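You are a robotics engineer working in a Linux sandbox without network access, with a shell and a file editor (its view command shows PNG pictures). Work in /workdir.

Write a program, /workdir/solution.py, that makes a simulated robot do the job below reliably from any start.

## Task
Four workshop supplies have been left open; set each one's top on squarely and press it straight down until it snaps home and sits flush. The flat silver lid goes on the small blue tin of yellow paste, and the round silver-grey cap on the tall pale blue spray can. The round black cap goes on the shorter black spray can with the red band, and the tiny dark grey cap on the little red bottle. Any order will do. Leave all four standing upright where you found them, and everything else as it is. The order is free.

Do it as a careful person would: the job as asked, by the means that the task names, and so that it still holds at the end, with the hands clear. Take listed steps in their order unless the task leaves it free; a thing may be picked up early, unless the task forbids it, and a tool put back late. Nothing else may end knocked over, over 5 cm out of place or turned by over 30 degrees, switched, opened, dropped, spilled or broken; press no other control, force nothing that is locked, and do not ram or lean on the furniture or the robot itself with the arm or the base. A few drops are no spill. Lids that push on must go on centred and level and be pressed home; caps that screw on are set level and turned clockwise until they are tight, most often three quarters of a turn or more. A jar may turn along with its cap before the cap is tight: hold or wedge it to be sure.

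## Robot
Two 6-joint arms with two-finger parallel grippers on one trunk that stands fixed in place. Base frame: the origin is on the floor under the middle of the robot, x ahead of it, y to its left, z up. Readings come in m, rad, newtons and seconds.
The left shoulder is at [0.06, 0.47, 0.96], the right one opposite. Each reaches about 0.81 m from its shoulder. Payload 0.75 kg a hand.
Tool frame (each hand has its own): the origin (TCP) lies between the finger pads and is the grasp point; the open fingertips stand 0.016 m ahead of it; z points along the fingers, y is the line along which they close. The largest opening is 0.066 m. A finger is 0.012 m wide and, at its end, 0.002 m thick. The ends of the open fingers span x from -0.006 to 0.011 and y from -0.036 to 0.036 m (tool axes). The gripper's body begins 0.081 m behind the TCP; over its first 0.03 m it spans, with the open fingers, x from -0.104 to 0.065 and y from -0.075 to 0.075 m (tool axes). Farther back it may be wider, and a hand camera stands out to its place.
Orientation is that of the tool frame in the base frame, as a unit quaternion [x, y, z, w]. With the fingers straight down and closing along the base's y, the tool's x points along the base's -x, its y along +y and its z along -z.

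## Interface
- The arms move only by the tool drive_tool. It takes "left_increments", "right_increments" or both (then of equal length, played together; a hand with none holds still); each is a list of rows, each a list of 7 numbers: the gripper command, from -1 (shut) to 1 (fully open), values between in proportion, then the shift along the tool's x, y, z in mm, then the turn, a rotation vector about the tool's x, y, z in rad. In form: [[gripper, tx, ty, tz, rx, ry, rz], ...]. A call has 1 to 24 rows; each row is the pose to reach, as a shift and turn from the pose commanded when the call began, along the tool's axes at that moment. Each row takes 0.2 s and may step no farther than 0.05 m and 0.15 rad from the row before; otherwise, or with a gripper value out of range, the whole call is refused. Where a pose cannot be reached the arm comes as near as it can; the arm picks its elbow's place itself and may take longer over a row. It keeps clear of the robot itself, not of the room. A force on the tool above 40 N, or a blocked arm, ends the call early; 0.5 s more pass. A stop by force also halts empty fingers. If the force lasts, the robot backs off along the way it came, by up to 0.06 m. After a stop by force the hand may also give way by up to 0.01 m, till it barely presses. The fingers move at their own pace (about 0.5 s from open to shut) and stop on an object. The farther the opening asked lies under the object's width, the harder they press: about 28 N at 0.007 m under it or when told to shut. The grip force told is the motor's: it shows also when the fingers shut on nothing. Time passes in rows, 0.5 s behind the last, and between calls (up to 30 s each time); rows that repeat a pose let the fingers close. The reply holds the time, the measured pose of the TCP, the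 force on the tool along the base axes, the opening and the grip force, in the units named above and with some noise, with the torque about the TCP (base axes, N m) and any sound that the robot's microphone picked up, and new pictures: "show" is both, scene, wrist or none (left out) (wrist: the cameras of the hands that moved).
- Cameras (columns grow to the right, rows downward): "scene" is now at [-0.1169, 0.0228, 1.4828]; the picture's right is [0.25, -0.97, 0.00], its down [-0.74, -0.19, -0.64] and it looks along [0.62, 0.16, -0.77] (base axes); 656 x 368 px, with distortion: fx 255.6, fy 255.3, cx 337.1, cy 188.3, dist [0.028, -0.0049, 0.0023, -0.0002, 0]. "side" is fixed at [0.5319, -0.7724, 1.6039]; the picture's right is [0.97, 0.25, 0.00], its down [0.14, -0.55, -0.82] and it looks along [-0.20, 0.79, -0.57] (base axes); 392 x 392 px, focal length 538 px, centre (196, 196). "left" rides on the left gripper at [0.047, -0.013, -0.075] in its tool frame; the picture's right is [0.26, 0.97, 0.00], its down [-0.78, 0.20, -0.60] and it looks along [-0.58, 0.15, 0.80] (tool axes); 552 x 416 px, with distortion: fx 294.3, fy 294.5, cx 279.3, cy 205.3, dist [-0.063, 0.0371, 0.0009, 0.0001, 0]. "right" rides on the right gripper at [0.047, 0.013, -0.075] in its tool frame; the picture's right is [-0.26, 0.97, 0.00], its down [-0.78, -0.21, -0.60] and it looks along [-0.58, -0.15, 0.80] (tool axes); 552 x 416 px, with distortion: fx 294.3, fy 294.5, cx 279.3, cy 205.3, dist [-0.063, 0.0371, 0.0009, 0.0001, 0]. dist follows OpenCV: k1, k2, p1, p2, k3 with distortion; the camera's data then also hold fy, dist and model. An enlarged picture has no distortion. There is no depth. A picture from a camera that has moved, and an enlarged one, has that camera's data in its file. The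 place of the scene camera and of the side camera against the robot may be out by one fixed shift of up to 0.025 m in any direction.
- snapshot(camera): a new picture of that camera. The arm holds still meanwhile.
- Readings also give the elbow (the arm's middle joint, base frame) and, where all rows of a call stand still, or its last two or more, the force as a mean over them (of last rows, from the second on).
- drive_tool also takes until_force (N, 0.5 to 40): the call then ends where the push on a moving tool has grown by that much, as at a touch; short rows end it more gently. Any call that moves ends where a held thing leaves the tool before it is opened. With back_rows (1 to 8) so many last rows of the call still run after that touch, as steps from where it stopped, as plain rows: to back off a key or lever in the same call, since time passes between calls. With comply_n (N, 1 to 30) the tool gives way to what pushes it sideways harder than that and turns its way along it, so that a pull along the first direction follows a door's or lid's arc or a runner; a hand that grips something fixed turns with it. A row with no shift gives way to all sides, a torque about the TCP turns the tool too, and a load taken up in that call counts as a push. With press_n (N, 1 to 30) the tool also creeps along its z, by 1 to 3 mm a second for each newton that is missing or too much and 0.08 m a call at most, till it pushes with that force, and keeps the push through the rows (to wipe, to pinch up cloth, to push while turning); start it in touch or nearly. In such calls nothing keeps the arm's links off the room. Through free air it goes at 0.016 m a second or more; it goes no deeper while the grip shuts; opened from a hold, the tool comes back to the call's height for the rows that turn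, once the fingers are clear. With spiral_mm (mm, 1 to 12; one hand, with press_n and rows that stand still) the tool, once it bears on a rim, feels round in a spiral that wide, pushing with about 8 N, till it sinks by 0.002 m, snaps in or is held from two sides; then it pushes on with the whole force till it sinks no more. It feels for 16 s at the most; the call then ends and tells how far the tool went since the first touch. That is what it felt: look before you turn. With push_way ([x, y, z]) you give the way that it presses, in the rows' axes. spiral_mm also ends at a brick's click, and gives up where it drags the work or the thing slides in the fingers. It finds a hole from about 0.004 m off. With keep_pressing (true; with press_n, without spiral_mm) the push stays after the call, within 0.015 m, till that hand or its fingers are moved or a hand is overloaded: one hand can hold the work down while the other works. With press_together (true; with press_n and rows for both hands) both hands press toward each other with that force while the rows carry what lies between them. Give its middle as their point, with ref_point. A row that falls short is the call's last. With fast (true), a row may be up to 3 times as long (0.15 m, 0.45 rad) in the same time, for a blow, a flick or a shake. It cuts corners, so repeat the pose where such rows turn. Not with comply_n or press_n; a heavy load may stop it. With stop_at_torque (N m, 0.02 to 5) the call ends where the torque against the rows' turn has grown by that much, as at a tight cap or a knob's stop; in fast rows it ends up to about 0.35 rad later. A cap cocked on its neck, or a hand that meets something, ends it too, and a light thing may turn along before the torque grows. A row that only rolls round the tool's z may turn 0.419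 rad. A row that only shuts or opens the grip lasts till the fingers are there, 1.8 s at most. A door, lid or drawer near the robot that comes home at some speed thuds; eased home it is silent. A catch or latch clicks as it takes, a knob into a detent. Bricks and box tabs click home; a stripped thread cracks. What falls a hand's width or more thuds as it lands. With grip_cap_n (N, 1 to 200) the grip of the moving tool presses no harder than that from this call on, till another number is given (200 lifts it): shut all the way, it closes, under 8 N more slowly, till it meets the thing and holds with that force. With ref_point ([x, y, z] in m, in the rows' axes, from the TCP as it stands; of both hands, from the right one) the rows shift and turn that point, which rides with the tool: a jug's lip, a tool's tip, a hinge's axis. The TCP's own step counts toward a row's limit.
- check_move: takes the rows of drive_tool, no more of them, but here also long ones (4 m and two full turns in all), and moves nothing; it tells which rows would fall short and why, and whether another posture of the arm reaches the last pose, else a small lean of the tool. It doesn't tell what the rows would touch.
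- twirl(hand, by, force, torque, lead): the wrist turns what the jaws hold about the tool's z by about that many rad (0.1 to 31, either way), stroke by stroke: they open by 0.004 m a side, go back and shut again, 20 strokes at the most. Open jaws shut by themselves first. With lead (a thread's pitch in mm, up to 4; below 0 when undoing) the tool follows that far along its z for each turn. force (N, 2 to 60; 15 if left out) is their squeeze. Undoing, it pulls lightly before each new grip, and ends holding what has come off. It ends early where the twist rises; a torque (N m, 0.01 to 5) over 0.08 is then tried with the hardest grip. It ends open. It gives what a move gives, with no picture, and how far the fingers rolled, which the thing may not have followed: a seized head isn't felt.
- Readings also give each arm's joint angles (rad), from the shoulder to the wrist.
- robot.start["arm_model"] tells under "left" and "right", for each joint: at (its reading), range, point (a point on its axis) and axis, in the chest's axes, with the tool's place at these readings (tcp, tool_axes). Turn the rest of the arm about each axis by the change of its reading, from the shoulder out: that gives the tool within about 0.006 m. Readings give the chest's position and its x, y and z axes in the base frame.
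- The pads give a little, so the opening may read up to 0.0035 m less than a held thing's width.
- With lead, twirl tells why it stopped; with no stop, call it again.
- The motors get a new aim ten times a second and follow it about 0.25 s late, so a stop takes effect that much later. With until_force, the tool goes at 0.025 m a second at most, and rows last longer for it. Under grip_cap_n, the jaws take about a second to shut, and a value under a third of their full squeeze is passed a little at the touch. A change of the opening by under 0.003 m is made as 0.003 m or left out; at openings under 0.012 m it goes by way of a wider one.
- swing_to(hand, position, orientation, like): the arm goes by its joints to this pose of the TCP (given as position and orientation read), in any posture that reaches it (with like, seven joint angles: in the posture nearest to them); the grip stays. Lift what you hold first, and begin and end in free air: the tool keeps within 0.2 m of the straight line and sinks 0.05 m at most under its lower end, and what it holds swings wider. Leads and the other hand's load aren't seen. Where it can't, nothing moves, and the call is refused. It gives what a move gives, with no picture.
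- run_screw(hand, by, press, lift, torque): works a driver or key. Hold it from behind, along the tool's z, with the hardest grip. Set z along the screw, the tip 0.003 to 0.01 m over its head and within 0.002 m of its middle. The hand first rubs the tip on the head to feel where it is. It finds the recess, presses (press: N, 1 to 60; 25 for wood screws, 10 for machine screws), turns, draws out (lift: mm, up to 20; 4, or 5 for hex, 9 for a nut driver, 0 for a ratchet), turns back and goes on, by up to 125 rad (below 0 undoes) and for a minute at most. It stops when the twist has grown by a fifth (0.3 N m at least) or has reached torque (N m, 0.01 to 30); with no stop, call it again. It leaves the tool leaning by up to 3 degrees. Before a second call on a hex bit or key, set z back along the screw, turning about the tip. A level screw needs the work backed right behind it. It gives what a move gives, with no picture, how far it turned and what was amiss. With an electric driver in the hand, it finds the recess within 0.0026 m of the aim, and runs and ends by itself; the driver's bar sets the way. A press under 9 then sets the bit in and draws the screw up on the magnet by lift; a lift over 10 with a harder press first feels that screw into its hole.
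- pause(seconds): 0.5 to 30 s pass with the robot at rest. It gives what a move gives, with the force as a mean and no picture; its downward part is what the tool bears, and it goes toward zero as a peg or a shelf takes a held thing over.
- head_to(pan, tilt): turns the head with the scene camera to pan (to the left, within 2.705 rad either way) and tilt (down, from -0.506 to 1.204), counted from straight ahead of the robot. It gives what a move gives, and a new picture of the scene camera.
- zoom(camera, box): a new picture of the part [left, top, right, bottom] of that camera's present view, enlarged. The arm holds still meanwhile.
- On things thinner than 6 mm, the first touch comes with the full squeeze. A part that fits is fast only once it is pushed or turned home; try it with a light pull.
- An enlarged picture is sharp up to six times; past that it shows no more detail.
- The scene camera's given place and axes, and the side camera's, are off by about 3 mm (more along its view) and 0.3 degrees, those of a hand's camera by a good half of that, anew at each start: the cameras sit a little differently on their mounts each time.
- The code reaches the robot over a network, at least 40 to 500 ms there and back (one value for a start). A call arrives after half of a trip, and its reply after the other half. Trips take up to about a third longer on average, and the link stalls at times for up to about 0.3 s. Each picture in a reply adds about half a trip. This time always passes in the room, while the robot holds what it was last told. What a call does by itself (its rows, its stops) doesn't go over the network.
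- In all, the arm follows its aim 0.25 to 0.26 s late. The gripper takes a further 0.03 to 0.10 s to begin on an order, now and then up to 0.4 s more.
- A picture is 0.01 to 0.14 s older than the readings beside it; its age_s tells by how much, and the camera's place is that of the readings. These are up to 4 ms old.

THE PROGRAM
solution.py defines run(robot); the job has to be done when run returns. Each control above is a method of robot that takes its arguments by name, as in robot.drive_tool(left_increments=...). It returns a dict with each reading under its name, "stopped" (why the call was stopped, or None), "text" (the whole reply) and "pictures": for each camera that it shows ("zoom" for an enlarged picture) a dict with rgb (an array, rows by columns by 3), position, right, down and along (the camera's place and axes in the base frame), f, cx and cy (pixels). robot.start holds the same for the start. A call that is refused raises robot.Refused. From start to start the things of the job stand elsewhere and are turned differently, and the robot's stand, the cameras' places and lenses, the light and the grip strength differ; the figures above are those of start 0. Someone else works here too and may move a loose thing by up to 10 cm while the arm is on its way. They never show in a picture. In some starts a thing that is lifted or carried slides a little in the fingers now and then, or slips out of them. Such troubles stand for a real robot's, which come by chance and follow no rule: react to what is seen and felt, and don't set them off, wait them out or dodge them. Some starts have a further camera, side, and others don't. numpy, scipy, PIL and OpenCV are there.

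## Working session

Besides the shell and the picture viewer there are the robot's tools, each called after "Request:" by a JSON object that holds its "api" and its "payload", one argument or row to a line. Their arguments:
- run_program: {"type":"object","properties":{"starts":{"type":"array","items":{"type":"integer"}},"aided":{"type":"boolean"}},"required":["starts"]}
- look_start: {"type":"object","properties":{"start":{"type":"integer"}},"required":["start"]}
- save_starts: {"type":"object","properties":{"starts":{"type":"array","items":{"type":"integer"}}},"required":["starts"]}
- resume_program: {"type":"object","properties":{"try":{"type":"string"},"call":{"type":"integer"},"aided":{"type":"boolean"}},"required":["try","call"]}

Start 0 reads:
time_s: 0.0
left_position: [0.3117, 0.2796, 1.1845]
left_orientation: [0.0, 1.0, 0.003, -0.004]
left_force: [-0.2, 0.5, 0.2]
left_ft_torque: [0.05, 0.06, -0.03]
left_finger_gap: 0.0659
left_finger_force: 0.1
left_joint angles: [0.648, -0.054, 0.0, 1.208, 0.002, 1.998, 0.646]
left_elbow: [0.095, 0.444, 1.2631]
right_position: [0.3006, -0.4697, 1.1588]
right_orientation: [-0.002, 1.0, 0.001, -0.003]
right_force: [0.8, -0.2, 0.4]
right_ft_torque: [-0.02, 0.03, -0.03]
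right_finger_gap: 0.0659
right_finger_force: 0.0
right_joint angles: [0.0, -0.337, 0.0, 1.583, 0.002, 1.901, -0.003]
right_elbow: [0.0171, -0.4701, 1.2631]
chest position: [0.0001, 0.0, 0.9601]
chest axes: [[1.0, 0.0, 0.0], [0.0, 1.0, 0.0], [0.0, 0.0, 1.0]]
head pan, tilt: [0.248, 0.874]
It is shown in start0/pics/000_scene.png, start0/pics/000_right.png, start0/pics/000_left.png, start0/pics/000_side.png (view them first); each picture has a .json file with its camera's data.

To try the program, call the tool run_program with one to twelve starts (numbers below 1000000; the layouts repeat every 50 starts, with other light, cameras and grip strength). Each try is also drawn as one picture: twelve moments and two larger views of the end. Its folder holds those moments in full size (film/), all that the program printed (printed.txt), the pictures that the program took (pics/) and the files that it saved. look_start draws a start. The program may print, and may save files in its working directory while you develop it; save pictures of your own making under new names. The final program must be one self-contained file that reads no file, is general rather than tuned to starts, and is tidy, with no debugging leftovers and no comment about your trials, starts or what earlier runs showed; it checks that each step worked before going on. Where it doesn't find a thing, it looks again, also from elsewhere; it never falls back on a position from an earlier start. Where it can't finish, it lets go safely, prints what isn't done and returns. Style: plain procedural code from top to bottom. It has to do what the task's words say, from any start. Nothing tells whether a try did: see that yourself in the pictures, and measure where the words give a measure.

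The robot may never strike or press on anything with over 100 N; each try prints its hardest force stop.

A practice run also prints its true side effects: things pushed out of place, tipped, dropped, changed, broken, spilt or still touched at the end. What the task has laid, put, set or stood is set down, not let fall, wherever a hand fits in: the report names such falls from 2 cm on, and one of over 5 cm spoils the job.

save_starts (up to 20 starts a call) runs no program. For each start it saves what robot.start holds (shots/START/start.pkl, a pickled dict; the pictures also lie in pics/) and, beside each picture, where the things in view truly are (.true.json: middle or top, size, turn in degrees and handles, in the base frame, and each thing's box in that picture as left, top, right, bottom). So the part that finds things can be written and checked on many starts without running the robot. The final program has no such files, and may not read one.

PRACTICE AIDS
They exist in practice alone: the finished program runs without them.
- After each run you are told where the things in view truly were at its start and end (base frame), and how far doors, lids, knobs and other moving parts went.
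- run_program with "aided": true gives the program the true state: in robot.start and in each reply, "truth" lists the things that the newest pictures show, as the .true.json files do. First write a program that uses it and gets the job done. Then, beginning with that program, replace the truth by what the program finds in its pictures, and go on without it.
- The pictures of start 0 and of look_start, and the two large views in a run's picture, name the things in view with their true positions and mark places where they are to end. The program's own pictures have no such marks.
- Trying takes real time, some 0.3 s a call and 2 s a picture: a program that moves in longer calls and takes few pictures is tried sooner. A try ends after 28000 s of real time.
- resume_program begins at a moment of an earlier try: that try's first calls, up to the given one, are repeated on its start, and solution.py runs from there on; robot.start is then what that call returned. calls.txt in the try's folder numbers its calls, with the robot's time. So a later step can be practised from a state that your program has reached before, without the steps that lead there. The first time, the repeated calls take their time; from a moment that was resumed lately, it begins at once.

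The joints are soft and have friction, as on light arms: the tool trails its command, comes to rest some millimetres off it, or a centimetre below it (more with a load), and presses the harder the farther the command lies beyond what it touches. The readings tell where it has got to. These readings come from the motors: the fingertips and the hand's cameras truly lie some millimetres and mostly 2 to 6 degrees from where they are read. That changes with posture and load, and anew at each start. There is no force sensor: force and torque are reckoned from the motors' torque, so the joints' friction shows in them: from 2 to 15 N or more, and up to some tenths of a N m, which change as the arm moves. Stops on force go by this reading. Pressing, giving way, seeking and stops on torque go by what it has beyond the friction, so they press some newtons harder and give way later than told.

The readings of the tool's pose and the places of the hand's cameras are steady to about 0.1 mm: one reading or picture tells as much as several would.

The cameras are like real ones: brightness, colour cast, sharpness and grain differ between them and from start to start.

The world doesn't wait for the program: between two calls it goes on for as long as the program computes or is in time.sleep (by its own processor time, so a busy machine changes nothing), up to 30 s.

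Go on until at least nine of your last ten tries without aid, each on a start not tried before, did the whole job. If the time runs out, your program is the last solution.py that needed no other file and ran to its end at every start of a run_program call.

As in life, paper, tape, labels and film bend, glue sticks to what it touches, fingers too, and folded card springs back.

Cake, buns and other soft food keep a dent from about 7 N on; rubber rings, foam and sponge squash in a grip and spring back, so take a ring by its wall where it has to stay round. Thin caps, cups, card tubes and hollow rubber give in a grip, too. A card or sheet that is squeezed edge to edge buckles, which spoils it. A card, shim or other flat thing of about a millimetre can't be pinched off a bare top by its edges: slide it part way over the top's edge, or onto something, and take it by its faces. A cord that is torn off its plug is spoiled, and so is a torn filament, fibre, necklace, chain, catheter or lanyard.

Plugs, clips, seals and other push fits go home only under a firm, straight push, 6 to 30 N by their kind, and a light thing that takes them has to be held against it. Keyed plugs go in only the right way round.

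```bash
cd /workdir; ls -laR . | head -60; cat start0/pics/*.json; nproc; python3 -V; pip list 2>/dev/null
```

```text
.:
total 16
drwxr-xr-x  4 agent agent 4096 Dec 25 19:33 .
drwxr-xr-x 22 root  root  4096 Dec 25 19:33 ..
drwxr-xr-x  2 agent agent 4096 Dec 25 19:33 pics
drwxr-xr-x  3 agent agent 4096 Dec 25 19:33 start0

./pics:
total 8
drwxr-xr-x 2 agent agent 4096 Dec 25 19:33 .
drwxr-xr-x 4 agent agent 4096 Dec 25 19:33 ..

./start0:
total 12
drwxr-xr-x 3 agent agent 4096 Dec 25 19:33 .
drwxr-xr-x 4 agent agent 4096 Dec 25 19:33 ..
drwxr-xr-x 2 agent agent 4096 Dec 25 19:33 pics

./start0/pics:
total 1188
drwxr-xr-x 2 agent agent   4096 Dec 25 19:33 .
drwxr-xr-x 3 agent agent   4096 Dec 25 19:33 ..
-rw-r--r-- 1 agent agent    273 Jan  1  1970 000_left.json
-rw-r--r-- 1 agent agent 293364 Jan  1  1970 000_left.png
-rw-r--r-- 1 agent agent    278 Jan  1  1970 000_right.json
-rw-r--r-- 1 agent agent 333691 Jan  1  1970 000_right.png
-rw-r--r-- 1 agent agent    274 Jan  1  1970 000_scene.json
-rw-r--r-- 1 agent agent 325456 Jan  1  1970 000_scene.png
-rw-r--r-- 1 agent agent    197 Jan  1  1970 000_side.json
-rw-r--r-- 1 agent agent 231509 Jan  1  1970 000_side.png
{"position": [0.2651, 0.2671, 1.2608], "right": [-0.255, 0.9669, 0.0068], "down": [0.7803, 0.2016, 0.5919], "along": [0.571, 0.1563, -0.8059], "f": 294.3, "cx": 279.3, "cy": 205.3, "fy": 294.5, "dist": [-0.063, 0.0371, 0.0009, 0.0001, 0], "model": "radial", "age_s": 0.051}{"position": [0.2534, -0.4577, 1.2345], "right": [0.2537, 0.9673, -0.0004], "down": [0.7789, -0.2041, 0.5929], "along": [0.5735, -0.1507, -0.8052], "f": 294.3, "cx": 279.3, "cy": 205.3, "fy": 294.5, "dist": [-0.063, 0.0371, 0.0009, 0.0001, 0], "model": "radial", "age_s": 0.025}{"position": [-0.1169, 0.0228, 1.4828], "right": [0.2453, -0.9694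, 0.0], "down": [-0.7436, -0.1882, -0.6417], "along": [0.622, 0.1574, -0.767], "f": 255.6, "cx": 337.1, "cy": 188.3, "fy": 255.3, "dist": [0.028, -0.0049, 0.0023, -0.0002, 0], "model": "radial", "age_s": 0.05}{"position": [0.5319, -0.7724, 1.6039], "right": [0.9687, 0.2481, 0.0], "down": [0.1419, -0.554, -0.8203], "along": [-0.2035, 0.7947, -0.5719], "f": 538.5, "cx": 196.0, "cy": 196.0, "age_s": 0.032}2
Python 3.13.15
```

View /workdir/start0/pics/000_scene.png

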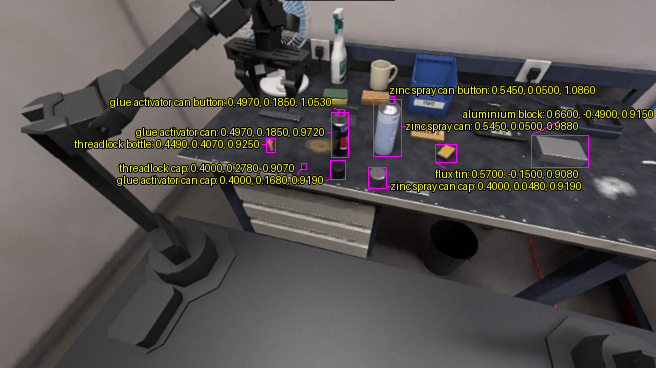

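View /workdir/start0/pics/000_right.png

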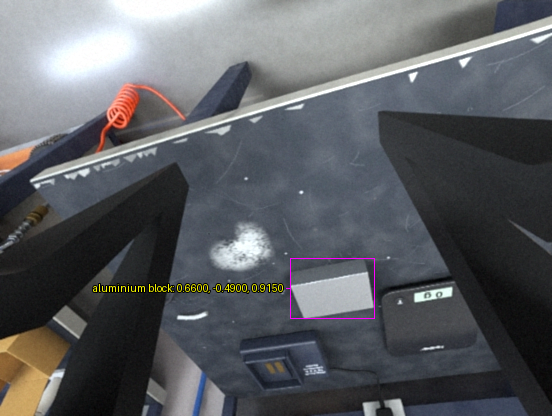

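View /workdir/start0/pics/000_left.png

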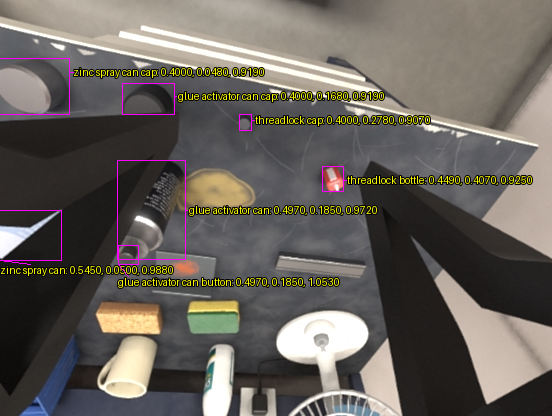

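View /workdir/start0/pics/000_side.png

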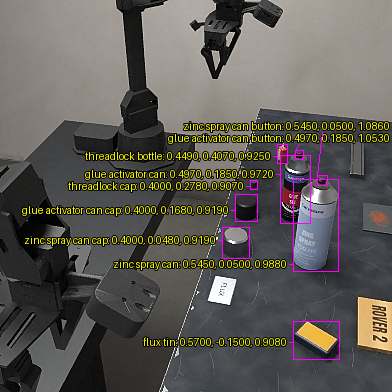

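Request:
{"api": "save_starts", "payload": {
  "starts": [0,1,2,3,4,5,6,7,8,9,10,11,12,13,14,15,16,17,18,19]
}}

```text
shots/0: start.pkl, pics/000_scene.true.json, pics/000_right.true.json, pics/000_left.true.json, pics/000_side.true.json
shots/1: start.pkl, pics/000_scene.true.json, pics/000_right.true.json, pics/000_left.true.json, pics/000_side.true.json
shots/2: start.pkl, pics/000_scene.true.json, pics/000_right.true.json, pics/000_left.true.json, pics/000_side.true.json
shots/3: start.pkl, pics/000_scene.true.json, pics/000_right.true.json, pics/000_left.true.json, pics/000_side.true.json
shots/4: start.pkl, pics/000_scene.true.json, pics/000_right.true.json, pics/000_left.true.json, pics/000_side.true.json
shots/5: start.pkl, pics/000_scene.true.json, pics/000_right.true.json, pics/000_left.true.json, pics/000_side.true.json
shots/6: start.pkl, pics/000_scene.true.json, pics/000_right.true.json, pics/000_left.true.json, pics/000_side.true.json
shots/7: start.pkl, pics/000_scene.true.json, pics/000_right.true.json, pics/000_left.true.json, pics/000_side.true.json
shots/8: start.pkl, pics/000_scene.true.json, pics/000_right.true.json, pics/000_left.true.json, pics/000_side.true.json
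shots/9: start.pkl, pics/000_scene.true.json, pics/000_right.true.json, pics/000_left.true.json, pics/000_side.true.json
shots/10: start.pkl, pics/000_scene.true.json, pics/000_right.true.json, pics/000_left.true.json, pics/000_side.true.json
shots/11: start.pkl, pics/000_scene.true.json, pics/000_right.true.json, pics/000_left.true.json, pics/000_side.true.json
shots/12: start.pkl, pics/000_scene.true.json, pics/000_right.true.json, pics/000_left.true.json, pics/000_side.true.json
shots/13: start.pkl, pics/000_scene.true.json, pics/000_right.true.json, pics/000_left.true.json, pics/000_side.true.json
shots/14: start.pkl, pics/000_scene.true.json, pics/000_right.true.json, pics/000_left.true.json, pics/000_side.true.json
shots/15: start.pkl, pics/000_scene.true.json, pics/000_right.true.json, pics/000_left.true.json, pics/000_side.true.json
shots/16: start.pkl, pics/000_scene.true.json, pics/000_right.true.json, pics/000_left.true.json, pics/000_side.true.json
shots/17: start.pkl, pics/000_scene.true.json, pics/000_right.true.json, pics/000_left.true.json, pics/000_side.true.json
shots/18: start.pkl, pics/000_scene.true.json, pics/000_right.true.json, pics/000_left.true.json, pics/000_side.true.json
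shots/19: start.pkl, pics/000_scene.true.json, pics/000_right.true.json, pics/000_left.true.json, pics/000_side.true.json
```

```bash
cd /workdir; ls -R shots | head -40; python3 -c "
import numpy, scipy, cv2, PIL; print(numpy.__version__, scipy.__version__, cv2.__version__, PIL.__version__)
"; python3 -c "import matplotlib; print(matplotlib.__version__)"; free -g
```

```text
shots:
0
1
10
11
12
13
14
15
16
17
18
19
2
3
4
5
6
7
8
9

shots/0:
pics
start.pkl

shots/0/pics:
000_left.json
000_left.png
000_left.true.json
000_right.json
000_right.png
000_right.true.json
000_scene.json
000_scene.png
000_scene.true.json
000_side.json
000_side.png
000_side.true.json

2.3.5 1.16.1 4.12.0 12.3.0
               total        used        free      shared  buff/cache   available
Mem:               3           0           3           0           0           3
Swap:              0           0           0Traceback (most recent call last):
  File "<string>", line 1, in <module>
    import matplotlib; print(matplotlib.__version__)
    ^^^^^^^^^^^^^^^^^
ModuleNotFoundError: No module named 'matplotlib'
```

Request:
{"api": "save_starts", "payload": {
  "starts": [20,21,22,23,24,25,26,27,28,29]
}}

```text
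shots/20: start.pkl, pics/000_scene.true.json, pics/000_right.true.json, pics/000_left.true.json, pics/000_side.true.json
shots/21: start.pkl, pics/000_scene.true.json, pics/000_right.true.json, pics/000_left.true.json, pics/000_side.true.json
shots/22: start.pkl, pics/000_scene.true.json, pics/000_right.true.json, pics/000_left.true.json, pics/000_side.true.json
shots/23: start.pkl, pics/000_scene.true.json, pics/000_right.true.json, pics/000_left.true.json, pics/000_side.true.json
shots/24: start.pkl, pics/000_scene.true.json, pics/000_right.true.json, pics/000_left.true.json, pics/000_side.true.json
shots/25: start.pkl, pics/000_scene.true.json, pics/000_right.true.json, pics/000_left.true.json, pics/000_side.true.json
shots/26: start.pkl, pics/000_scene.true.json, pics/000_right.true.json, pics/000_left.true.json, pics/000_side.true.json
shots/27: start.pkl, pics/000_scene.true.json, pics/000_right.true.json, pics/000_left.true.json, pics/000_side.true.json
shots/28: start.pkl, pics/000_scene.true.json, pics/000_right.true.json, pics/000_left.true.json, pics/000_side.true.json
shots/29: start.pkl, pics/000_scene.true.json, pics/000_right.true.json, pics/000_left.true.json, pics/000_side.true.json
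```

```bash
cd /workdir; for c in scene side left right; do echo $c; cat shots/0/pics/000_$c.true.json; echo; done; python3 -c "
import pickle, numpy as np
s=pickle.load(open('shots/0/start.pkl','rb'))
for k,v in s.items():
    if k=='pictures':
        for c,p in v.items():
            print(c,{a:(b if a!='rgb' else b.shape) for a,b in p.items()})
    else: print(k,repr(v))
"
```

```text
scene
{"time_s": 0.0, "things": [{"name": "flux tin", "centre": [0.57, -0.15, 0.908], "size": [0.064, 0.04, 0.017], "yaw": -27.0, "tilt": 0, "foot_top_z": [0.9, 0.917], "box": [435, 144, 456, 162]}, {"name": "zinc spray can", "centre": [0.545, 0.05, 0.988], "size": [0.064, 0.064, 0.177], "yaw": -21.0, "tilt": 0, "foot_top_z": [0.9, 1.077], "box": [373, 99, 401, 156]}, {"name": "glue activator can", "centre": [0.497, 0.185, 0.972], "size": [0.05, 0.05, 0.144], "yaw": -1.0, "tilt": 0, "foot_top_z": [0.9, 1.044], "box": [331, 112, 348, 157]}, {"name": "threadlock bottle", "centre": [0.449, 0.407, 0.925], "size": [0.022, 0.016, 0.05], "yaw": -53.0, "tilt": 0, "foot_top_z": [0.9, 0.95], "box": [266, 138, 275, 152]}, {"name": "glue activator can button", "centre": [0.497, 0.185, 1.053], "handles": [[0.497, 0.185, 1.059]], "moves": "slides", "axis": [0.0, 0.0, -1.0], "now": -0.0, "shut_open": [0.0, 0.003], "box": [338, 109, 344, 115]}, {"name": "threadlock cap", "centre": [0.4, 0.278, 0.907], "size": [0.016, 0.016, 0.014], "yaw": -90.0, "tilt": 0, "foot_top_z": [0.9, 0.914], "box": [301, 163, 306, 169]}, {"name": "glue activator can cap", "centre": [0.4, 0.168, 0.919], "size": [0.046, 0.046, 0.038], "yaw": -90.0, "tilt": 0, "foot_top_z": [0.9, 0.938], "box": [330, 160, 345, 179]}, {"name": "zinc spray can button", "centre": [0.545, 0.05, 1.086], "handles": [[0.545, 0.05, 1.092]], "moves": "slides",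 "axis": [0.0, 0.0, -1.0], "now": -0.0, "shut_open": [0.0, 0.003], "box": [389, 96, 394, 103]}, {"name": "zinc spray can cap", "centre": [0.4, 0.048, 0.919], "size": [0.05, 0.05, 0.038], "yaw": -90.0, "tilt": 0, "foot_top_z": [0.9, 0.938], "box": [368, 167, 386, 188]}, {"name": "aluminium block", "centre": [0.66, -0.49, 0.915], "size": [0.12, 0.09, 0.03], "yaw": -90.0, "tilt": 0, "foot_top_z": [0.9, 0.93], "box": [531, 135, 588, 167]}]}
side
{"time_s": 0.0, "things": [{"name": "flux tin", "centre": [0.57, -0.15, 0.908], "size": [0.064, 0.04, 0.017], "yaw": -27.0, "tilt": 0, "foot_top_z": [0.9, 0.917], "box": [293, 321, 339, 359]}, {"name": "zinc spray can", "centre": [0.545, 0.05, 0.988], "size": [0.064, 0.064, 0.177], "yaw": -21.0, "tilt": 0, "foot_top_z": [0.9, 1.077], "box": [293, 179, 338, 271]}, {"name": "glue activator can", "centre": [0.497, 0.185, 0.972], "size": [0.05, 0.05, 0.144], "yaw": -1.0, "tilt": 0, "foot_top_z": [0.9, 1.044], "box": [280, 155, 310, 223]}, {"name": "threadlock bottle", "centre": [0.449, 0.407, 0.925], "size": [0.022, 0.016, 0.05], "yaw": -53.0, "tilt": 0, "foot_top_z": [0.9, 0.95], "box": [277, 144, 287, 163]}, {"name": "glue activator can button", "centre": [0.497, 0.185, 1.053], "handles": [[0.497, 0.185, 1.059]], "moves": "slides", "axis": [0.0, 0.0, -1.0], "now": -0.0, "shut_open": [0.0, 0.003], "box": [295, 150, 303, 159]}, {"name": "threadlock cap", "centre": [0.4, 0.278, 0.907], "size": [0.016, 0.016, 0.014], "yaw": -90.0, "tilt": 0, "foot_top_z": [0.9, 0.914], "box": [250, 180, 257, 189]}, {"name": "glue activator can cap", "centre": [0.4, 0.168, 0.919], "size": [0.046, 0.046, 0.038], "yaw": -90.0, "tilt": 0, "foot_top_z": [0.9, 0.938], "box": [235, 194, 257, 221]}, {"name": "zinc spray can button", "centre": [0.545, 0.05, 1.086],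 "handles": [[0.545, 0.05, 1.092]], "moves": "slides", "axis": [0.0, 0.0, -1.0], "now": -0.0, "shut_open": [0.0, 0.003], "box": [317, 175, 327, 185]}, {"name": "zinc spray can cap", "centre": [0.4, 0.048, 0.919], "size": [0.05, 0.05, 0.038], "yaw": -90.0, "tilt": 0, "foot_top_z": [0.9, 0.938], "box": [222, 227, 249, 258]}, {"name": "aluminium block", "centre": [0.66, -0.49, 0.915], "size": [0.12, 0.09, 0.03], "yaw": -90.0, "tilt": 0, "foot_top_z": [0.9, 0.93]}]}
left
{"time_s": 0.0, "things": [{"name": "flux tin", "centre": [0.57, -0.15, 0.908], "size": [0.064, 0.04, 0.017], "yaw": -27.0, "tilt": 0, "foot_top_z": [0.9, 0.917]}, {"name": "zinc spray can", "centre": [0.545, 0.05, 0.988], "size": [0.064, 0.064, 0.177], "yaw": -21.0, "tilt": 0, "foot_top_z": [0.9, 1.077], "box": [-1, 210, 61, 260]}, {"name": "glue activator can", "centre": [0.497, 0.185, 0.972], "size": [0.05, 0.05, 0.144], "yaw": -1.0, "tilt": 0, "foot_top_z": [0.9, 1.044], "box": [117, 160, 185, 259]}, {"name": "threadlock bottle", "centre": [0.449, 0.407, 0.925], "size": [0.022, 0.016, 0.05], "yaw": -53.0, "tilt": 0, "foot_top_z": [0.9, 0.95], "box": [322, 166, 343, 191]}, {"name": "glue activator can button", "centre": [0.497, 0.185, 1.053], "handles": [[0.497, 0.185, 1.059]], "moves": "slides", "axis": [0.0, 0.0, -1.0], "now": -0.0, "shut_open": [0.0, 0.003], "box": [118, 245, 138, 264]}, {"name": "threadlock cap", "centre": [0.4, 0.278, 0.907], "size": [0.016, 0.016, 0.014], "yaw": -90.0, "tilt": 0, "foot_top_z": [0.9, 0.914], "box": [239, 114, 251, 130]}, {"name": "glue activator can cap", "centre": [0.4, 0.168, 0.919], "size": [0.046, 0.046, 0.038], "yaw": -90.0, "tilt": 0, "foot_top_z": [0.9, 0.938], "box": [122, 83, 174, 114]}, {"name": "zinc spray can button", "centre": [0.545, 0.05, 1.086], "handles":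 [[0.545, 0.05, 1.092]], "moves": "slides", "axis": [0.0, 0.0, -1.0], "now": -0.0, "shut_open": [0.0, 0.003]}, {"name": "zinc spray can cap", "centre": [0.4, 0.048, 0.919], "size": [0.05, 0.05, 0.038], "yaw": -90.0, "tilt": 0, "foot_top_z": [0.9, 0.938], "box": [-2, 58, 69, 114]}, {"name": "aluminium block", "centre": [0.66, -0.49, 0.915], "size": [0.12, 0.09, 0.03], "yaw": -90.0, "tilt": 0, "foot_top_z": [0.9, 0.93]}]}
right
{"time_s": 0.0, "things": [{"name": "flux tin", "centre": [0.57, -0.15, 0.908], "size": [0.064, 0.04, 0.017], "yaw": -27.0, "tilt": 0, "foot_top_z": [0.9, 0.917]}, {"name": "zinc spray can", "centre": [0.545, 0.05, 0.988], "size": [0.064, 0.064, 0.177], "yaw": -21.0, "tilt": 0, "foot_top_z": [0.9, 1.077]}, {"name": "glue activator can", "centre": [0.497, 0.185, 0.972], "size": [0.05, 0.05, 0.144], "yaw": -1.0, "tilt": 0, "foot_top_z": [0.9, 1.044]}, {"name": "threadlock bottle", "centre": [0.449, 0.407, 0.925], "size": [0.022, 0.016, 0.05], "yaw": -53.0, "tilt": 0, "foot_top_z": [0.9, 0.95]}, {"name": "glue activator can button", "centre": [0.497, 0.185, 1.053], "handles": [[0.497, 0.185, 1.059]], "moves": "slides", "axis": [0.0, 0.0, -1.0], "now": -0.0, "shut_open": [0.0, 0.003]}, {"name": "threadlock cap", "centre": [0.4, 0.278, 0.907], "size": [0.016, 0.016, 0.014], "yaw": -90.0, "tilt": 0, "foot_top_z": [0.9, 0.914]}, {"name": "glue activator can cap", "centre": [0.4, 0.168, 0.919], "size": [0.046, 0.046, 0.038], "yaw": -90.0, "tilt": 0, "foot_top_z": [0.9, 0.938]}, {"name": "zinc spray can button", "centre": [0.545, 0.05, 1.086], "handles": [[0.545, 0.05, 1.092]], "moves": "slides", "axis": [0.0, 0.0, -1.0], "now": -0.0, "shut_open": [0.0, 0.003]}, {"name": "zinc spray can cap", "centre": [0.4, 0.048, 0.919], "size": [0.05, 0.05, 0.038], "yaw":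 -90.0, "tilt": 0, "foot_top_z": [0.9, 0.938]}, {"name": "aluminium block", "centre": [0.66, -0.49, 0.915], "size": [0.12, 0.09, 0.03], "yaw": -90.0, "tilt": 0, "foot_top_z": [0.9, 0.93], "box": [290, 258, 374, 318]}]}
stopped None
text 'time_s: 0.0\nleft_position: [0.3117, 0.2796, 1.1845]\nleft_orientation: [0.0, 1.0, 0.003, -0.004]\nleft_force: [-0.2, 0.5, 0.2]\nleft_ft_torque: [0.05, 0.06, -0.03]\nleft_finger_gap: 0.0659\nleft_finger_force: 0.1\nleft_joint angles: [0.648, -0.054, 0.0, 1.208, 0.002, 1.998, 0.646]\nleft_elbow: [0.095, 0.444, 1.2631]\nright_position: [0.3006, -0.4697, 1.1588]\nright_orientation: [-0.002, 1.0, 0.001, -0.003]\nright_force: [0.8, -0.2, 0.4]\nright_ft_torque: [-0.02, 0.03, -0.03]\nright_finger_gap: 0.0659\nright_finger_force: 0.0\nright_joint angles: [0.0, -0.337, 0.0, 1.583, 0.002, 1.901, -0.003]\nright_elbow: [0.0171, -0.4701, 1.2631]\nchest position: [0.0001, 0.0, 0.9601]\nchest axes: [[1.0, 0.0, 0.0], [0.0, 1.0, 0.0], [0.0, 0.0, 1.0]]\nhead pan, tilt: [0.248, 0.874]'
time_s 0.0
left_position [0.3117, 0.2796, 1.1845]
left_orientation [0.0, 1.0, 0.003, -0.004]
left_force [-0.2, 0.5, 0.2]
left_ft_torque [0.05, 0.06, -0.03]
left_finger_gap 0.0659
left_finger_force 0.1
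left_joint angles [0.648, -0.054, 0.0, 1.208, 0.002, 1.998, 0.646]
left_elbow [0.095, 0.444, 1.2631]
right_position [0.3006, -0.4697, 1.1588]
right_orientation [-0.002, 1.0, 0.001, -0.003]
right_force [0.8, -0.2, 0.4]
right_ft_torque [-0.02, 0.03, -0.03]
right_finger_gap 0.0659
right_finger_force 0.0
right_joint angles [0.0, -0.337, 0.0, 1.583, 0.002, 1.901, -0.003]
right_elbow [0.0171, -0.4701, 1.2631]
chest position [0.0001, 0.0, 0.9601]
chest axes [[1.0, 0.0, 0.0], [0.0, 1.0, 0.0], [0.0, 0.0, 1.0]]
head pan, tilt [0.248, 0.874]
scene {'position': array([-0.1169,  0.0228,  1.4828]), 'right': array([ 0.2453, -0.9694,  0.    ]), 'down': array([-0.7436, -0.1882, -0.6417]), 'along': array([ 0.622 ,  0.1574, -0.767 ]), 'f': 255.6, 'cx': 337.1, 'cy': 188.3, 'fy': 255.3, 'dist': array([ 0.028 , -0.0049,  0.0023, -0.0002,  0.    ]), 'model': 'radial', 'age_s': 0.05, 'rgb': (368, 656, 3)}
right {'position': array([ 0.2534, -0.4577,  1.2345]), 'right': array([ 2.537e-01,  9.673e-01, -4.000e-04]), 'down': array([ 0.7789, -0.2041,  0.5929]), 'along': array([ 0.5735, -0.1507, -0.8052]), 'f': 294.3, 'cx': 279.3, 'cy': 205.3, 'fy': 294.5, 'dist': array([-0.063 ,  0.0371,  0.0009,  0.0001,  0.    ]), 'model': 'radial', 'age_s': 0.025, 'rgb': (416, 552, 3)}
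left {'position': array([0.2651, 0.2671, 1.2608]), 'right': array([-0.255 ,  0.9669,  0.0068]), 'down': array([0.7803, 0.2016, 0.5919]), 'along': array([ 0.571 ,  0.1563, -0.8059]), 'f': 294.3, 'cx': 279.3, 'cy': 205.3, 'fy': 294.5, 'dist': array([-0.063 ,  0.0371,  0.0009,  0.0001,  0.    ]), 'model': 'radial', 'age_s': 0.051, 'rgb': (416, 552, 3)}
side {'position': array([ 0.5319, -0.7724,  1.6039]), 'right': array([0.9687, 0.2481, 0.    ]), 'down': array([ 0.1419, -0.554 , -0.8203]), 'along': array([-0.2035,  0.7947, -0.5719]), 'f': 538.5, 'cx': 196.0, 'cy': 196.0, 'age_s': 0.032, 'rgb': (392, 392, 3)}
arm_model {'left': {'at': [0.64734, -0.05376, 0.0, 1.20777, 0.00087, 1.99788, 0.64647], 'range': [[-3.05433, 3.05433], [-1.81514, 1.22173], [0.0, 0.0], [0.03491, 3.10669], [-3.05433, 3.05433], [-1.8326, 2.19911], [-3.05433, 3.05433]], 'point': [[0.06, 0.47, -0.048], [0.06, 0.47, 0.0], [0.06, 0.47, 0.0], [0.0946, 0.4439, 0.3028], [0.2404, 0.3336, 0.3838], [0.3134, 0.2784, 0.4242], [0.3124, 0.279, 0.3195]], 'axis': [[0.0, 0.0, -1.0], [0.6031, 0.7976, 0.0], [0.0, 0.0, 0.0], [0.6031, 0.7976, 0.0], [-0.7293, 0.5515, -0.4049], [0.6034, 0.7974, -0.0009], [0.0087, -0.0055, 0.9999]], 'slides': [False, False, False, False, False, False, False], 'tcp': [0.3117, 0.2795, 0.2245], 'tool_axes': [[-1.0, 0.0005, 0.0079], [0.0006, 1.0, 0.0055], [-0.0079, 0.0055, -1.0]]}, 'right': {'at': [0.00052, -0.33598, 0.0, 1.58266, 0.00122, 1.90101, -0.00279], 'range': [[-3.05433, 3.05433], [-1.81514, 1.22173], [0.0, 0.0], [0.03491, 3.10669], [-3.05433, 3.05433], [-1.8326, 2.19911], [-3.05433, 3.05433]], 'point': [[0.06, -0.47, -0.0481], [0.06, -0.47, 0.0], [0.06, -0.47, 0.0], [0.0173, -0.47, 0.3029], [0.2069, -0.4699, 0.3666], [0.3017, -0.4699, 0.3984], [0.3011, -0.4698, 0.2937]], 'axis': [[0.0, 0.0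, 1.0], [-0.0005, 1.0, 0.0], [0.0, 0.0, 0.0], [-0.0005, 1.0, 0.0], [0.9479, 0.0005, 0.3185], [-0.0009, 1.0, 0.0011], [-0.006, 0.0011, -1.0]], 'slides': [False, False, False, False, False, False, False], 'tcp': [0.3006, -0.4697, 0.1987], 'tool_axes': [[-1.0, -0.0029, 0.0052], [-0.0029, 1.0, 0.0011], [-0.0052, 0.0011, -1.0]]}}
```

```bash
cd /workdir; cat > tab.py <<'E'
import json,glob,pickle,numpy as np
for s in range(30):
    th={}
    for c in ['scene','side','left','right']:
        try: j=json.load(open(f'shots/{s}/pics/000_{c}.true.json'))
        except: continue
        for t in j['things']: th[t['name']]=t
    st=pickle.load(open(f'shots/{s}/start.pkl','rb'))
    print('==',s,list(st['pictures']),st['left_position'],st['right_position'],st['head pan, tilt'],st['chest position'], st['pictures']['scene']['position'], st['pictures']['scene']['rgb'].shape,st['pictures']['scene']['f'],st['pictures']['left']['rgb'].shape,st['pictures']['left']['f'])
    for n,t in sorted(th.items()):
        if 'button' in n: continue
        print('   ',n,t['centre'],t.get('size'),t.get('yaw'),t.get('foot_top_z'))
E
python3 tab.py | head -150
```

```text
== 0 ['scene', 'right', 'left', 'side'] [0.3117, 0.2796, 1.1845] [0.3006, -0.4697, 1.1588] [0.248, 0.874] [0.0001, 0.0, 0.9601] [-0.1169  0.0228  1.4828] (368, 656, 3) 255.6 (416, 552, 3) 294.3
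    aluminium block [0.66, -0.49, 0.915] [0.12, 0.09, 0.03] -90.0 [0.9, 0.93]
    flux tin [0.57, -0.15, 0.908] [0.064, 0.04, 0.017] -27.0 [0.9, 0.917]
    glue activator can [0.497, 0.185, 0.972] [0.05, 0.05, 0.144] -1.0 [0.9, 1.044]
    glue activator can cap [0.4, 0.168, 0.919] [0.046, 0.046, 0.038] -90.0 [0.9, 0.938]
    threadlock bottle [0.449, 0.407, 0.925] [0.022, 0.016, 0.05] -53.0 [0.9, 0.95]
    threadlock cap [0.4, 0.278, 0.907] [0.016, 0.016, 0.014] -90.0 [0.9, 0.914]
    zinc spray can [0.545, 0.05, 0.988] [0.064, 0.064, 0.177] -21.0 [0.9, 1.077]
    zinc spray can cap [0.4, 0.048, 0.919] [0.05, 0.05, 0.038] -90.0 [0.9, 0.938]
== 1 ['scene', 'right', 'left', 'side'] [0.2955, 0.1969, 1.1841] [0.3004, -0.4699, 1.1586] [0.38, 0.628] [-0.0, -0.0, 0.9601] [-0.107   0.0401  1.5075] (368, 656, 3) 232.4 (416, 552, 3) 294.3
    cable scrap [0.622, -0.629, 0.904] [0.062, 0.018, 0.01] -50.0 [0.899, 0.909]
    flux tin [0.507, -0.168, 0.908] [0.064, 0.04, 0.017] 22.0 [0.9, 0.917]
    flux tin lid [0.466, -0.06, 0.902] [0.066, 0.042, 0.005] -90.0 [0.9, 0.905]
    glue activator can [0.626, 0.18, 0.972] [0.05, 0.05, 0.144] 107.0 [0.9, 1.044]
    glue activator can cap [0.466, 0.18, 0.919] [0.046, 0.046, 0.038] -90.0 [0.9, 0.938]
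    threadlock bottle [0.541, 0.248, 0.925] [0.022, 0.016, 0.05] 96.0 [0.9, 0.95]
    threadlock cap [0.466, 0.29, 0.907] [0.016, 0.016, 0.014] -90.0 [0.9, 0.914]
    zinc spray can [0.537, 0.068, 0.988] [0.064, 0.064, 0.177] 180.0 [0.9, 1.077]
    zinc spray can cap [0.466, 0.06, 0.919] [0.05, 0.05, 0.038] -90.0 [0.9, 0.938]
== 2 ['scene', 'right', 'left', 'side'] [0.2636, 0.3255, 1.1853] [0.3006, -0.4702, 1.1586] [0.047, 0.602] [0.0, -0.0, 0.9598] [-0.0982  0.0051  1.5104] (368, 656, 3) 226.1 (416, 552, 3) 294.3
    cable scrap [0.622, -0.529, 0.904] [0.062, 0.018, 0.01] -50.0 [0.899, 0.909]
    flux tin [0.437, -0.04, 0.908] [0.064, 0.04, 0.017] 19.0 [0.9, 0.917]
    flux tin lid [0.447, 0.04, 0.902] [0.066, 0.042, 0.005] -90.0 [0.9, 0.905]
    glue activator can [0.587, 0.371, 0.972] [0.05, 0.05, 0.144] 81.0 [0.9, 1.044]
    glue activator can cap [0.447, 0.28, 0.919] [0.046, 0.046, 0.038] -90.0 [0.9, 0.938]
    threadlock bottle [0.588, 0.303, 0.925] [0.022, 0.016, 0.05] 66.0 [0.9, 0.95]
    threadlock cap [0.447, 0.39, 0.907] [0.016, 0.016, 0.014] -90.0 [0.9, 0.914]
    zinc spray can [0.573, 0.191, 0.988] [0.064, 0.064, 0.177] -134.0 [0.9, 1.077]
    zinc spray can cap [0.447, 0.16, 0.919] [0.05, 0.05, 0.038] -90.0 [0.9, 0.938]
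== 3 ['scene', 'right', 'left', 'side'] [0.3004, 0.4702, 1.1586] [0.2488, -0.6634, 1.1775] [-0.122, 0.625] [-0.0, -0.0, 0.9599] [-0.0999 -0.0131  1.5081] (368, 656, 3) 232.2 (416, 552, 3) 294.3
    flux tin [0.633, -0.241, 0.908] [0.064, 0.04, 0.017] -175.0 [0.9, 0.917]
    glue activator can [0.527, 0.053, 0.972] [0.05, 0.05, 0.144] 8.0 [0.9, 1.044]
    threadlock bottle [0.421, 0.197, 0.925] [0.022, 0.016, 0.05] -121.0 [0.9, 0.95]
    zinc spray can [0.575, -0.102, 0.988] [0.064, 0.064, 0.177] 106.0 [0.9, 1.077]
== 4 ['scene', 'right', 'left', 'side'] [0.303, 0.1832, 1.184] [0.3007, -0.4704, 1.1582] [-0.248, 0.759] [-0.0, -0.0001, 0.9599] [-0.1094 -0.0246  1.494 ] (368, 656, 3) 249.2 (416, 552, 3) 294.3
    flux tin [0.571, -0.213, 0.908] [0.064, 0.04, 0.017] 13.0 [0.9, 0.917]
    flux tin lid [0.45, -0.161, 0.902] [0.066, 0.042, 0.005] -90.0 [0.9, 0.905]
    glue activator can [0.538, 0.015, 0.972] [0.05, 0.05, 0.144] -152.0 [0.9, 1.044]
    glue activator can cap [0.45, 0.079, 0.919] [0.046, 0.046, 0.038] -90.0 [0.9, 0.938]
    threadlock bottle [0.468, 0.269, 0.925] [0.022, 0.016, 0.05] 62.0 [0.9, 0.95]
    threadlock cap [0.45, 0.189, 0.907] [0.016, 0.016, 0.014] -90.0 [0.9, 0.914]
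    zinc spray can [0.602, -0.08, 0.988] [0.064, 0.064, 0.177] 111.0 [0.9, 1.077]
    zinc spray can cap [0.45, -0.041, 0.919] [0.05, 0.05, 0.038] -90.0 [0.9, 0.938]
== 5 ['scene', 'right', 'left', 'side'] [0.2789, 0.2181, 1.1841] [0.3006, -0.4701, 1.1585] [-0.054, 0.646] [0.0001, -0.0, 0.9599] [-0.1002 -0.0058  1.5057] (368, 656, 3) 277.0 (416, 552, 3) 294.3
    aluminium block [0.66, -0.39, 0.915] [0.12, 0.09, 0.03] -90.0 [0.9, 0.93]
    flux tin [0.481, -0.118, 0.908] [0.064, 0.04, 0.017] -48.0 [0.9, 0.917]
    flux tin lid [0.4, -0.005, 0.902] [0.066, 0.042, 0.005] -90.0 [0.9, 0.905]
    glue activator can [0.511, 0.131, 0.972] [0.05, 0.05, 0.144] 31.0 [0.9, 1.044]
    glue activator can cap [0.4, 0.235, 0.919] [0.046, 0.046, 0.038] -90.0 [0.9, 0.938]
    threadlock bottle [0.5, 0.294, 0.925] [0.022, 0.016, 0.05] -15.0 [0.9, 0.95]
    threadlock cap [0.4, 0.345, 0.907] [0.016, 0.016, 0.014] -90.0 [0.9, 0.914]
    zinc spray can [0.468, -0.015, 0.988] [0.064, 0.064, 0.177] -107.0 [0.9, 1.077]
    zinc spray can cap [0.4, 0.115, 0.919] [0.05, 0.05, 0.038] -90.0 [0.9, 0.938]
== 6 ['scene', 'right', 'left', 'side'] [0.278, 0.2197, 1.1848] [0.3002, -0.4699, 1.1585] [-0.08, 0.867] [0.0001, -0.0001, 0.9599] [-0.1138 -0.0074  1.4835] (368, 656, 3) 310.7 (416, 552, 3) 294.3
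    aluminium block [0.66, -0.44, 0.915] [0.12, 0.09, 0.03] -90.0 [0.9, 0.93]
    flux tin [0.456, -0.159, 0.908] [0.064, 0.04, 0.017] -50.0 [0.9, 0.917]
    flux tin lid [0.4, -0.082, 0.902] [0.066, 0.042, 0.005] -90.0 [0.9, 0.905]
    glue activator can [0.527, 0.262, 0.972] [0.05, 0.05, 0.144] 138.0 [0.9, 1.044]
    glue activator can cap [0.4, 0.158, 0.919] [0.046, 0.046, 0.038] -90.0 [0.9, 0.938]
    threadlock bottle [0.376, 0.233, 0.925] [0.022, 0.016, 0.05] -29.0 [0.9, 0.95]
    threadlock cap [0.4, 0.268, 0.907] [0.016, 0.016, 0.014] -90.0 [0.9, 0.914]
    zinc spray can [0.524, 0.047, 0.988] [0.064, 0.064, 0.177] -144.0 [0.9, 1.077]
    zinc spray can cap [0.4, 0.038, 0.919] [0.05, 0.05, 0.038] -90.0 [0.9, 0.938]
== 7 ['scene', 'right', 'left', 'side'] [0.3007, 0.4706, 1.1832] [0.2527, -0.1425, 1.1836] [0.002, 0.71] [-0.0002, -0.0002, 0.9599] [-1.035e-01  3.000e-04  1.499e+00] (368, 656, 3) 286.4 (416, 552, 3) 294.3
    flux tin [0.559, -0.26, 0.908] [0.064, 0.04, 0.017] 114.0 [0.9, 0.917]
    flux tin lid [0.45, -0.267, 0.902] [0.066, 0.042, 0.005] -90.0 [0.9, 0.905]
    glue activator can [0.634, -0.063, 0.972] [0.05, 0.05, 0.144] 68.0 [0.9, 1.044]
    glue activator can cap [0.45, -0.027, 0.919] [0.046, 0.046, 0.038] -90.0 [0.9, 0.938]
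    threadlock bottle [0.517, 0.027, 0.925] [0.022, 0.016, 0.05] 158.0 [0.9, 0.95]
    threadlock cap [0.45, 0.083, 0.907] [0.016, 0.016, 0.014] -90.0 [0.9, 0.914]
    zinc spray can [0.596, -0.165, 0.988] [0.064, 0.064, 0.177] -70.0 [0.9, 1.077]
    zinc spray can cap [0.45, -0.147, 0.919] [0.05, 0.05, 0.038] -90.0 [0.9, 0.938]
== 8 ['scene', 'right', 'left', 'side'] [0.3045, 0.3246, 1.185] [0.3004, -0.4703, 1.1583] [0.033, 0.742] [-0.0001, 0.0, 0.9598] [-0.1053  0.0034  1.4958] (368, 656, 3) 293.9 (416, 552, 3) 294.3
    aluminium block [0.66, -0.44, 0.915] [0.12, 0.09, 0.03] -90.0 [0.9, 0.93]
    flux tin [0.475, -0.122, 0.908] [0.064, 0.04, 0.017] 118.0 [0.9, 0.917]
    flux tin lid [0.4, 0.007, 0.902] [0.066, 0.042, 0.005] -90.0 [0.9, 0.905]
    glue activator can [0.546, 0.126, 0.972] [0.05, 0.05, 0.144] -94.0 [0.9, 1.044]
    glue activator can cap [0.4, 0.247, 0.919] [0.046, 0.046, 0.038] -90.0 [0.9, 0.938]
    threadlock bottle [0.407, 0.431, 0.925] [0.022, 0.016, 0.05] -36.0 [0.9, 0.95]
    threadlock cap [0.4, 0.357, 0.907] [0.016, 0.016, 0.014] -90.0 [0.9, 0.914]
    zinc spray can [0.562, 0.038, 0.988] [0.064, 0.064, 0.177] 113.0 [0.9, 1.077]
    zinc spray can cap [0.4, 0.127, 0.919] [0.05, 0.05, 0.038] -90.0 [0.9, 0.938]
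== 9 ['scene', 'right', 'left', 'side'] [0.3004, 0.4705, 1.1795] [0.2612, -0.1262, 1.1839] [-0.129, 0.848] [0.0001, 0.0, 0.96] [-0.113  -0.0122  1.4852] (368, 656, 3) 295.7 (416, 552, 3) 294.3
    flux tin [0.578, -0.098, 0.908] [0.064, 0.04, 0.017] 58.0 [0.9, 0.917]
    flux tin lid [0.4, -0.191, 0.902] [0.066, 0.042, 0.005] -90.0 [0.9, 0.905]
    glue activator can [0.478, 0.059, 0.972] [0.05, 0.05, 0.144] -5.0 [0.9, 1.044]
    glue activator can cap [0.4, 0.049, 0.919] [0.046, 0.046, 0.038] -90.0 [0.9, 0.938]
    guide rail [0.63, 0.5, 0.907] [0.16, 0.032, 0.014] -90.0 [0.9, 0.914]
    threadlock bottle [0.436, 0.134, 0.925] [0.022, 0.016, 0.05] -66.0 [0.9, 0.95]
    threadlock cap [0.4, 0.159, 0.907] [0.016, 0.016, 0.014] -90.0 [0.9, 0.914]
    zinc spray can [0.508, -0.218, 0.988] [0.064, 0.064, 0.177] -132.0 [0.9, 1.077]
    zinc spray can cap [0.4, -0.071, 0.919] [0.05, 0.05, 0.038] -90.0 [0.9, 0.938]
== 10 ['scene', 'right', 'left', 'side'] [0.2769, 0.2212, 1.1849] [0.3003, -0.4701, 1.1585] [0.41, 0.597] [-0.0, 0.0001, 0.96] [-0.1069  0.0436  1.5111] (368, 656, 3) 313.2 (416, 552, 3) 294.3
    aluminium block [0.66, -0.44, 0.915] [0.12, 0.09, 0.03] -90.0 [0.9, 0.93]
    flux tin [0.477, 0.076, 0.908] [0.064, 0.04, 0.017] 172.0 [0.9, 0.917]
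    flux tin lid [0.4, -0.024, 0.902] [0.066, 0.042, 0.005] -90.0 [0.9, 0.905]
    glue activator can [0.5, 0.288, 0.972] [0.05, 0.05, 0.144] 84.0 [0.9, 1.044]
    glue activator can cap [0.4, 0.216, 0.919] [0.046, 0.046, 0.038] -90.0 [0.9, 0.938]
    threadlock bottle [0.398, 0.272, 0.925] [0.022, 0.016, 0.05] -163.0 [0.9, 0.95]
    threadlock cap [0.4, 0.326, 0.907] [0.016, 0.016, 0.014] -90.0 [0.9, 0.914]
    zinc spray can [0.58, 0.147, 0.988] [0.064, 0.064, 0.177] 66.0 [0.9, 1.077]
    zinc spray can cap [0.4, 0.096, 0.919] [0.05, 0.05, 0.038] -90.0 [0.9, 0.938]
== 11 ['scene', 'right', 'left', 'side'] [0.2607, 0.1272, 1.1839] [0.3005, -0.4697, 1.1584] [-0.035, 0.794] [0.0001, 0.0001, 0.96] [-0.1086 -0.0035  1.4905] (368, 656, 3) 268.9 (416, 552, 3) 294.3
    flux tin [0.547, -0.109, 0.908] [0.064, 0.04, 0.017] 161.0 [0.9, 0.917]
    flux tin lid [0.4, -0.18, 0.902] [0.066, 0.042, 0.005] -90.0 [0.9, 0.905]
    glue activator can [0.561, 0.114, 0.972] [0.05, 0.05, 0.144] -44.0 [0.9, 1.044]
    glue activator can cap [0.4, 0.06, 0.919] [0.046, 0.046, 0.038] -90.0 [0.9, 0.938]
    threadlock bottle [0.522, 0.316, 0.925] [0.022, 0.016, 0.05] -116.0 [0.9, 0.95]
    threadlock cap [0.4, 0.17, 0.907] [0.016, 0.016, 0.014] -90.0 [0.9, 0.914]
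    zinc spray can [0.57, 0.008, 0.988] [0.064, 0.064, 0.177] -81.0 [0.9, 1.077]
    zinc spray can cap [0.4, -0.06, 0.919] [0.05, 0.05, 0.038] -90.0 [0.9, 0.938]
== 12 ['scene', 'right', 'left', 'side'] [0.2652, 0.1181, 1.1834] [0.2688, -0.1102, 1.1838] [-0.37, 0.784] [-0.0001, -0.0, 0.96] [-0.1146 -0.0358  1.4915] (368, 656, 3) 230.0 (416, 552, 3) 294.3
    flux tin [0.42, -0.334, 0.908] [0.064, 0.04, 0.017] -2.0 [0.9, 0.917]
    flux tin lid [0.4, -0.204, 0.902] [0.066, 0.042, 0.005] -90.0 [0.9, 0.905]
    glue activator can [0.558, 0.114, 0.972] [0.05, 0.05, 0.144] 147.0 [0.9, 1.044]
    glue activator can cap [0.4, 0.036, 0.919] [0.046, 0.046, 0.038] -90.0 [0.9, 0.938]
    threadlock bottle [0.457, 0.201, 0.925] [0.022, 0.016, 0.05] 160.0 [0.9, 0.95]
    threadlock cap [0.4, 0.146, 0.907] [0.016, 0.016, 0.014] -90.0 [0.9, 0.914]
    zinc spray can [0.561, -0.12, 0.988] [0.064, 0.064, 0.177] -114.0 [0.9, 1.077]
    zinc spray can cap [0.4, -0.084, 0.919] [0.05, 0.05, 0.038] -90.0 [0.9, 0.938]
== 13 ['scene', 'right', 'left', 'side'] [0.3037, 0.1825, 1.184] [0.3006, -0.4703, 1.1582] [-0.279, 0.604] [-0.0, 0.0, 0.9599] [-0.1024 -0.03    1.5102] (368, 656, 3) 227.9 (416, 552, 3) 294.3
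    flux tin [0.447, -0.274, 0.908] [0.064, 0.04, 0.017] 82.0 [0.9, 0.917]
    flux tin lid [0.45, -0.157, 0.902] [0.066, 0.042, 0.005] -90.0 [0.9, 0.905]
    glue activator can [0.607, 0.143, 0.972] [0.05, 0.05, 0.144] -143.0 [0.9, 1.044]
    glue activator can cap [0.45, 0.083, 0.919] [0.046, 0.046, 0.038] -90.0 [0.9, 0.938]
    threadlock bottle [0.538, 0.25, 0.925] [0.022, 0.016, 0.05] 34.0 [0.9, 0.95]
    threadlock cap [0.45, 0.193, 0.907] [0.016, 0.016, 0.014] -90.0 [0.9, 0.914]
    zinc spray can [0.56, -0.014, 0.988] [0.064, 0.064, 0.177] -83.0 [0.9, 1.077]
    zinc spray can cap [0.45, -0.037, 0.919] [0.05, 0.05, 0.038] -90.0 [0.9, 0.938]
== 14 ['scene', 'right', 'left', 'side'] [0.2957, 0.1963, 1.1836] [0.3004, -0.4701, 1.1583] [0.096, 0.681] [0.0001, -0.0001, 0.96] [-0.1024  0.0102  1.5021] (368, 656, 3) 283.8 (416, 552, 3) 294.3
    flux tin [0.633, -0.246, 0.908] [0.064, 0.04, 0.017] -1.0 [0.9, 0.917]
    flux tin lid [0.45, -0.141, 0.902] [0.066, 0.042, 0.005] -90.0 [0.9, 0.905]
    glue activator can [0.65, 0.162, 0.972] [0.05, 0.05, 0.144] -158.0 [0.9, 1.044]
    glue activator can cap [0.45, 0.099, 0.919] [0.046, 0.046, 0.038] -90.0 [0.9, 0.938]
    threadlock bottle [0.466, 0.357, 0.925] [0.022, 0.016, 0.05] -71.0 [0.9, 0.95]
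    threadlock cap [0.45, 0.209, 0.907] [0.016, 0.016, 0.014] -90.0 [0.9, 0.914]
    zinc spray can [0.587, -0.057, 0.988] [0.064, 0.064, 0.177] 102.0 [0.9, 1.077]
    zinc spray can cap [0.45, -0.021, 0.919] [0.05, 0.05, 0.038] -90.0 [0.9, 0.938]
== 15 ['scene', 'right', 'left', 'side'] [0.2715, 0.228, 1.1843] [0.3005, -0.4695, 1.1584] [-0.199, 0.579] [-0.0001, -0.0, 0.96] [-0.0992 -0.0216  1.513 ] (368, 656, 3) 241.6 (416, 552, 3) 294.3
    aluminium block [0.66, -0.39, 0.915] [0.12, 0.09, 0.03] -90.0 [0.9, 0.93]
    flux tin [0.372, -0.147, 0.908] [0.064, 0.04, 0.017] 82.0 [0.9, 0.917]
    flux tin lid [0.4, -0.076, 0.902] [0.066, 0.042, 0.005] -90.0 [0.9, 0.905]
    glue activator can [0.472, 0.263, 0.972] [0.05, 0.05, 0.144] -99.0 [0.9, 1.044]
    glue activator can cap [0.4, 0.164, 0.919] [0.046, 0.046, 0.038] -90.0 [0.9, 0.938]
    threadlock bottle [0.615, 0.319, 0.925] [0.022, 0.016, 0.05] 135.0 [0.9, 0.95]
    threadlock cap [0.4, 0.274, 0.907] [0.016, 0.016, 0.014] -90.0 [0.9, 0.914]
    zinc spray can [0.561, 0.005, 0.988] [0.064, 0.064, 0.177] -104.0 [0.9, 1.077]
    zinc spray can cap [0.4, 0.044, 0.919] [0.05, 0.05, 0.038] -90.0 [0.9, 0.938]
== 16 ['scene', 'right', 'left', 'side'] [0.2866, 0.3483, 1.1852] [0.3002, -0.4702, 1.1585] [0.407, 0.723] [0.0, 0.0001, 0.9599] [-0.1127  0.0406  1.4977] (368, 656, 3) 230.8 (416, 552, 3) 294.3
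    aluminium block [0.66, -0.44, 0.915] [0.12, 0.09, 0.03] -90.0 [0.9, 0.93]Traceback (most recent call last):
  File "/workdir/tab.py", line 12, in <module>
    print('   ',n,t['centre'],t.get('size'),t.get('yaw'),t.get('foot_top_z'))
    ~~~~~^^^^^^^^^^^^^^^^^^^^^^^^^^^^^^^^^^^^^^^^^^^^^^^^^^^^^^^^^^^^^^^^^^^^
BrokenPipeError: [Errno 32] Broken pipe
```

```bash
cd /workdir; mkdir -p v; python3 -c "
from PIL import Image
for k in range(2):
    W=Image.new('RGB',(656*3,368*4))
    for i in range(12):
        W.paste(Image.open(f'shots/{k*12+i}/pics/000_scene.png').resize((656,368)),((i%3)*656,(i//3)*368))
    W.save(f'v/scenes{k}.png')
"
```

```text
(no output)
```

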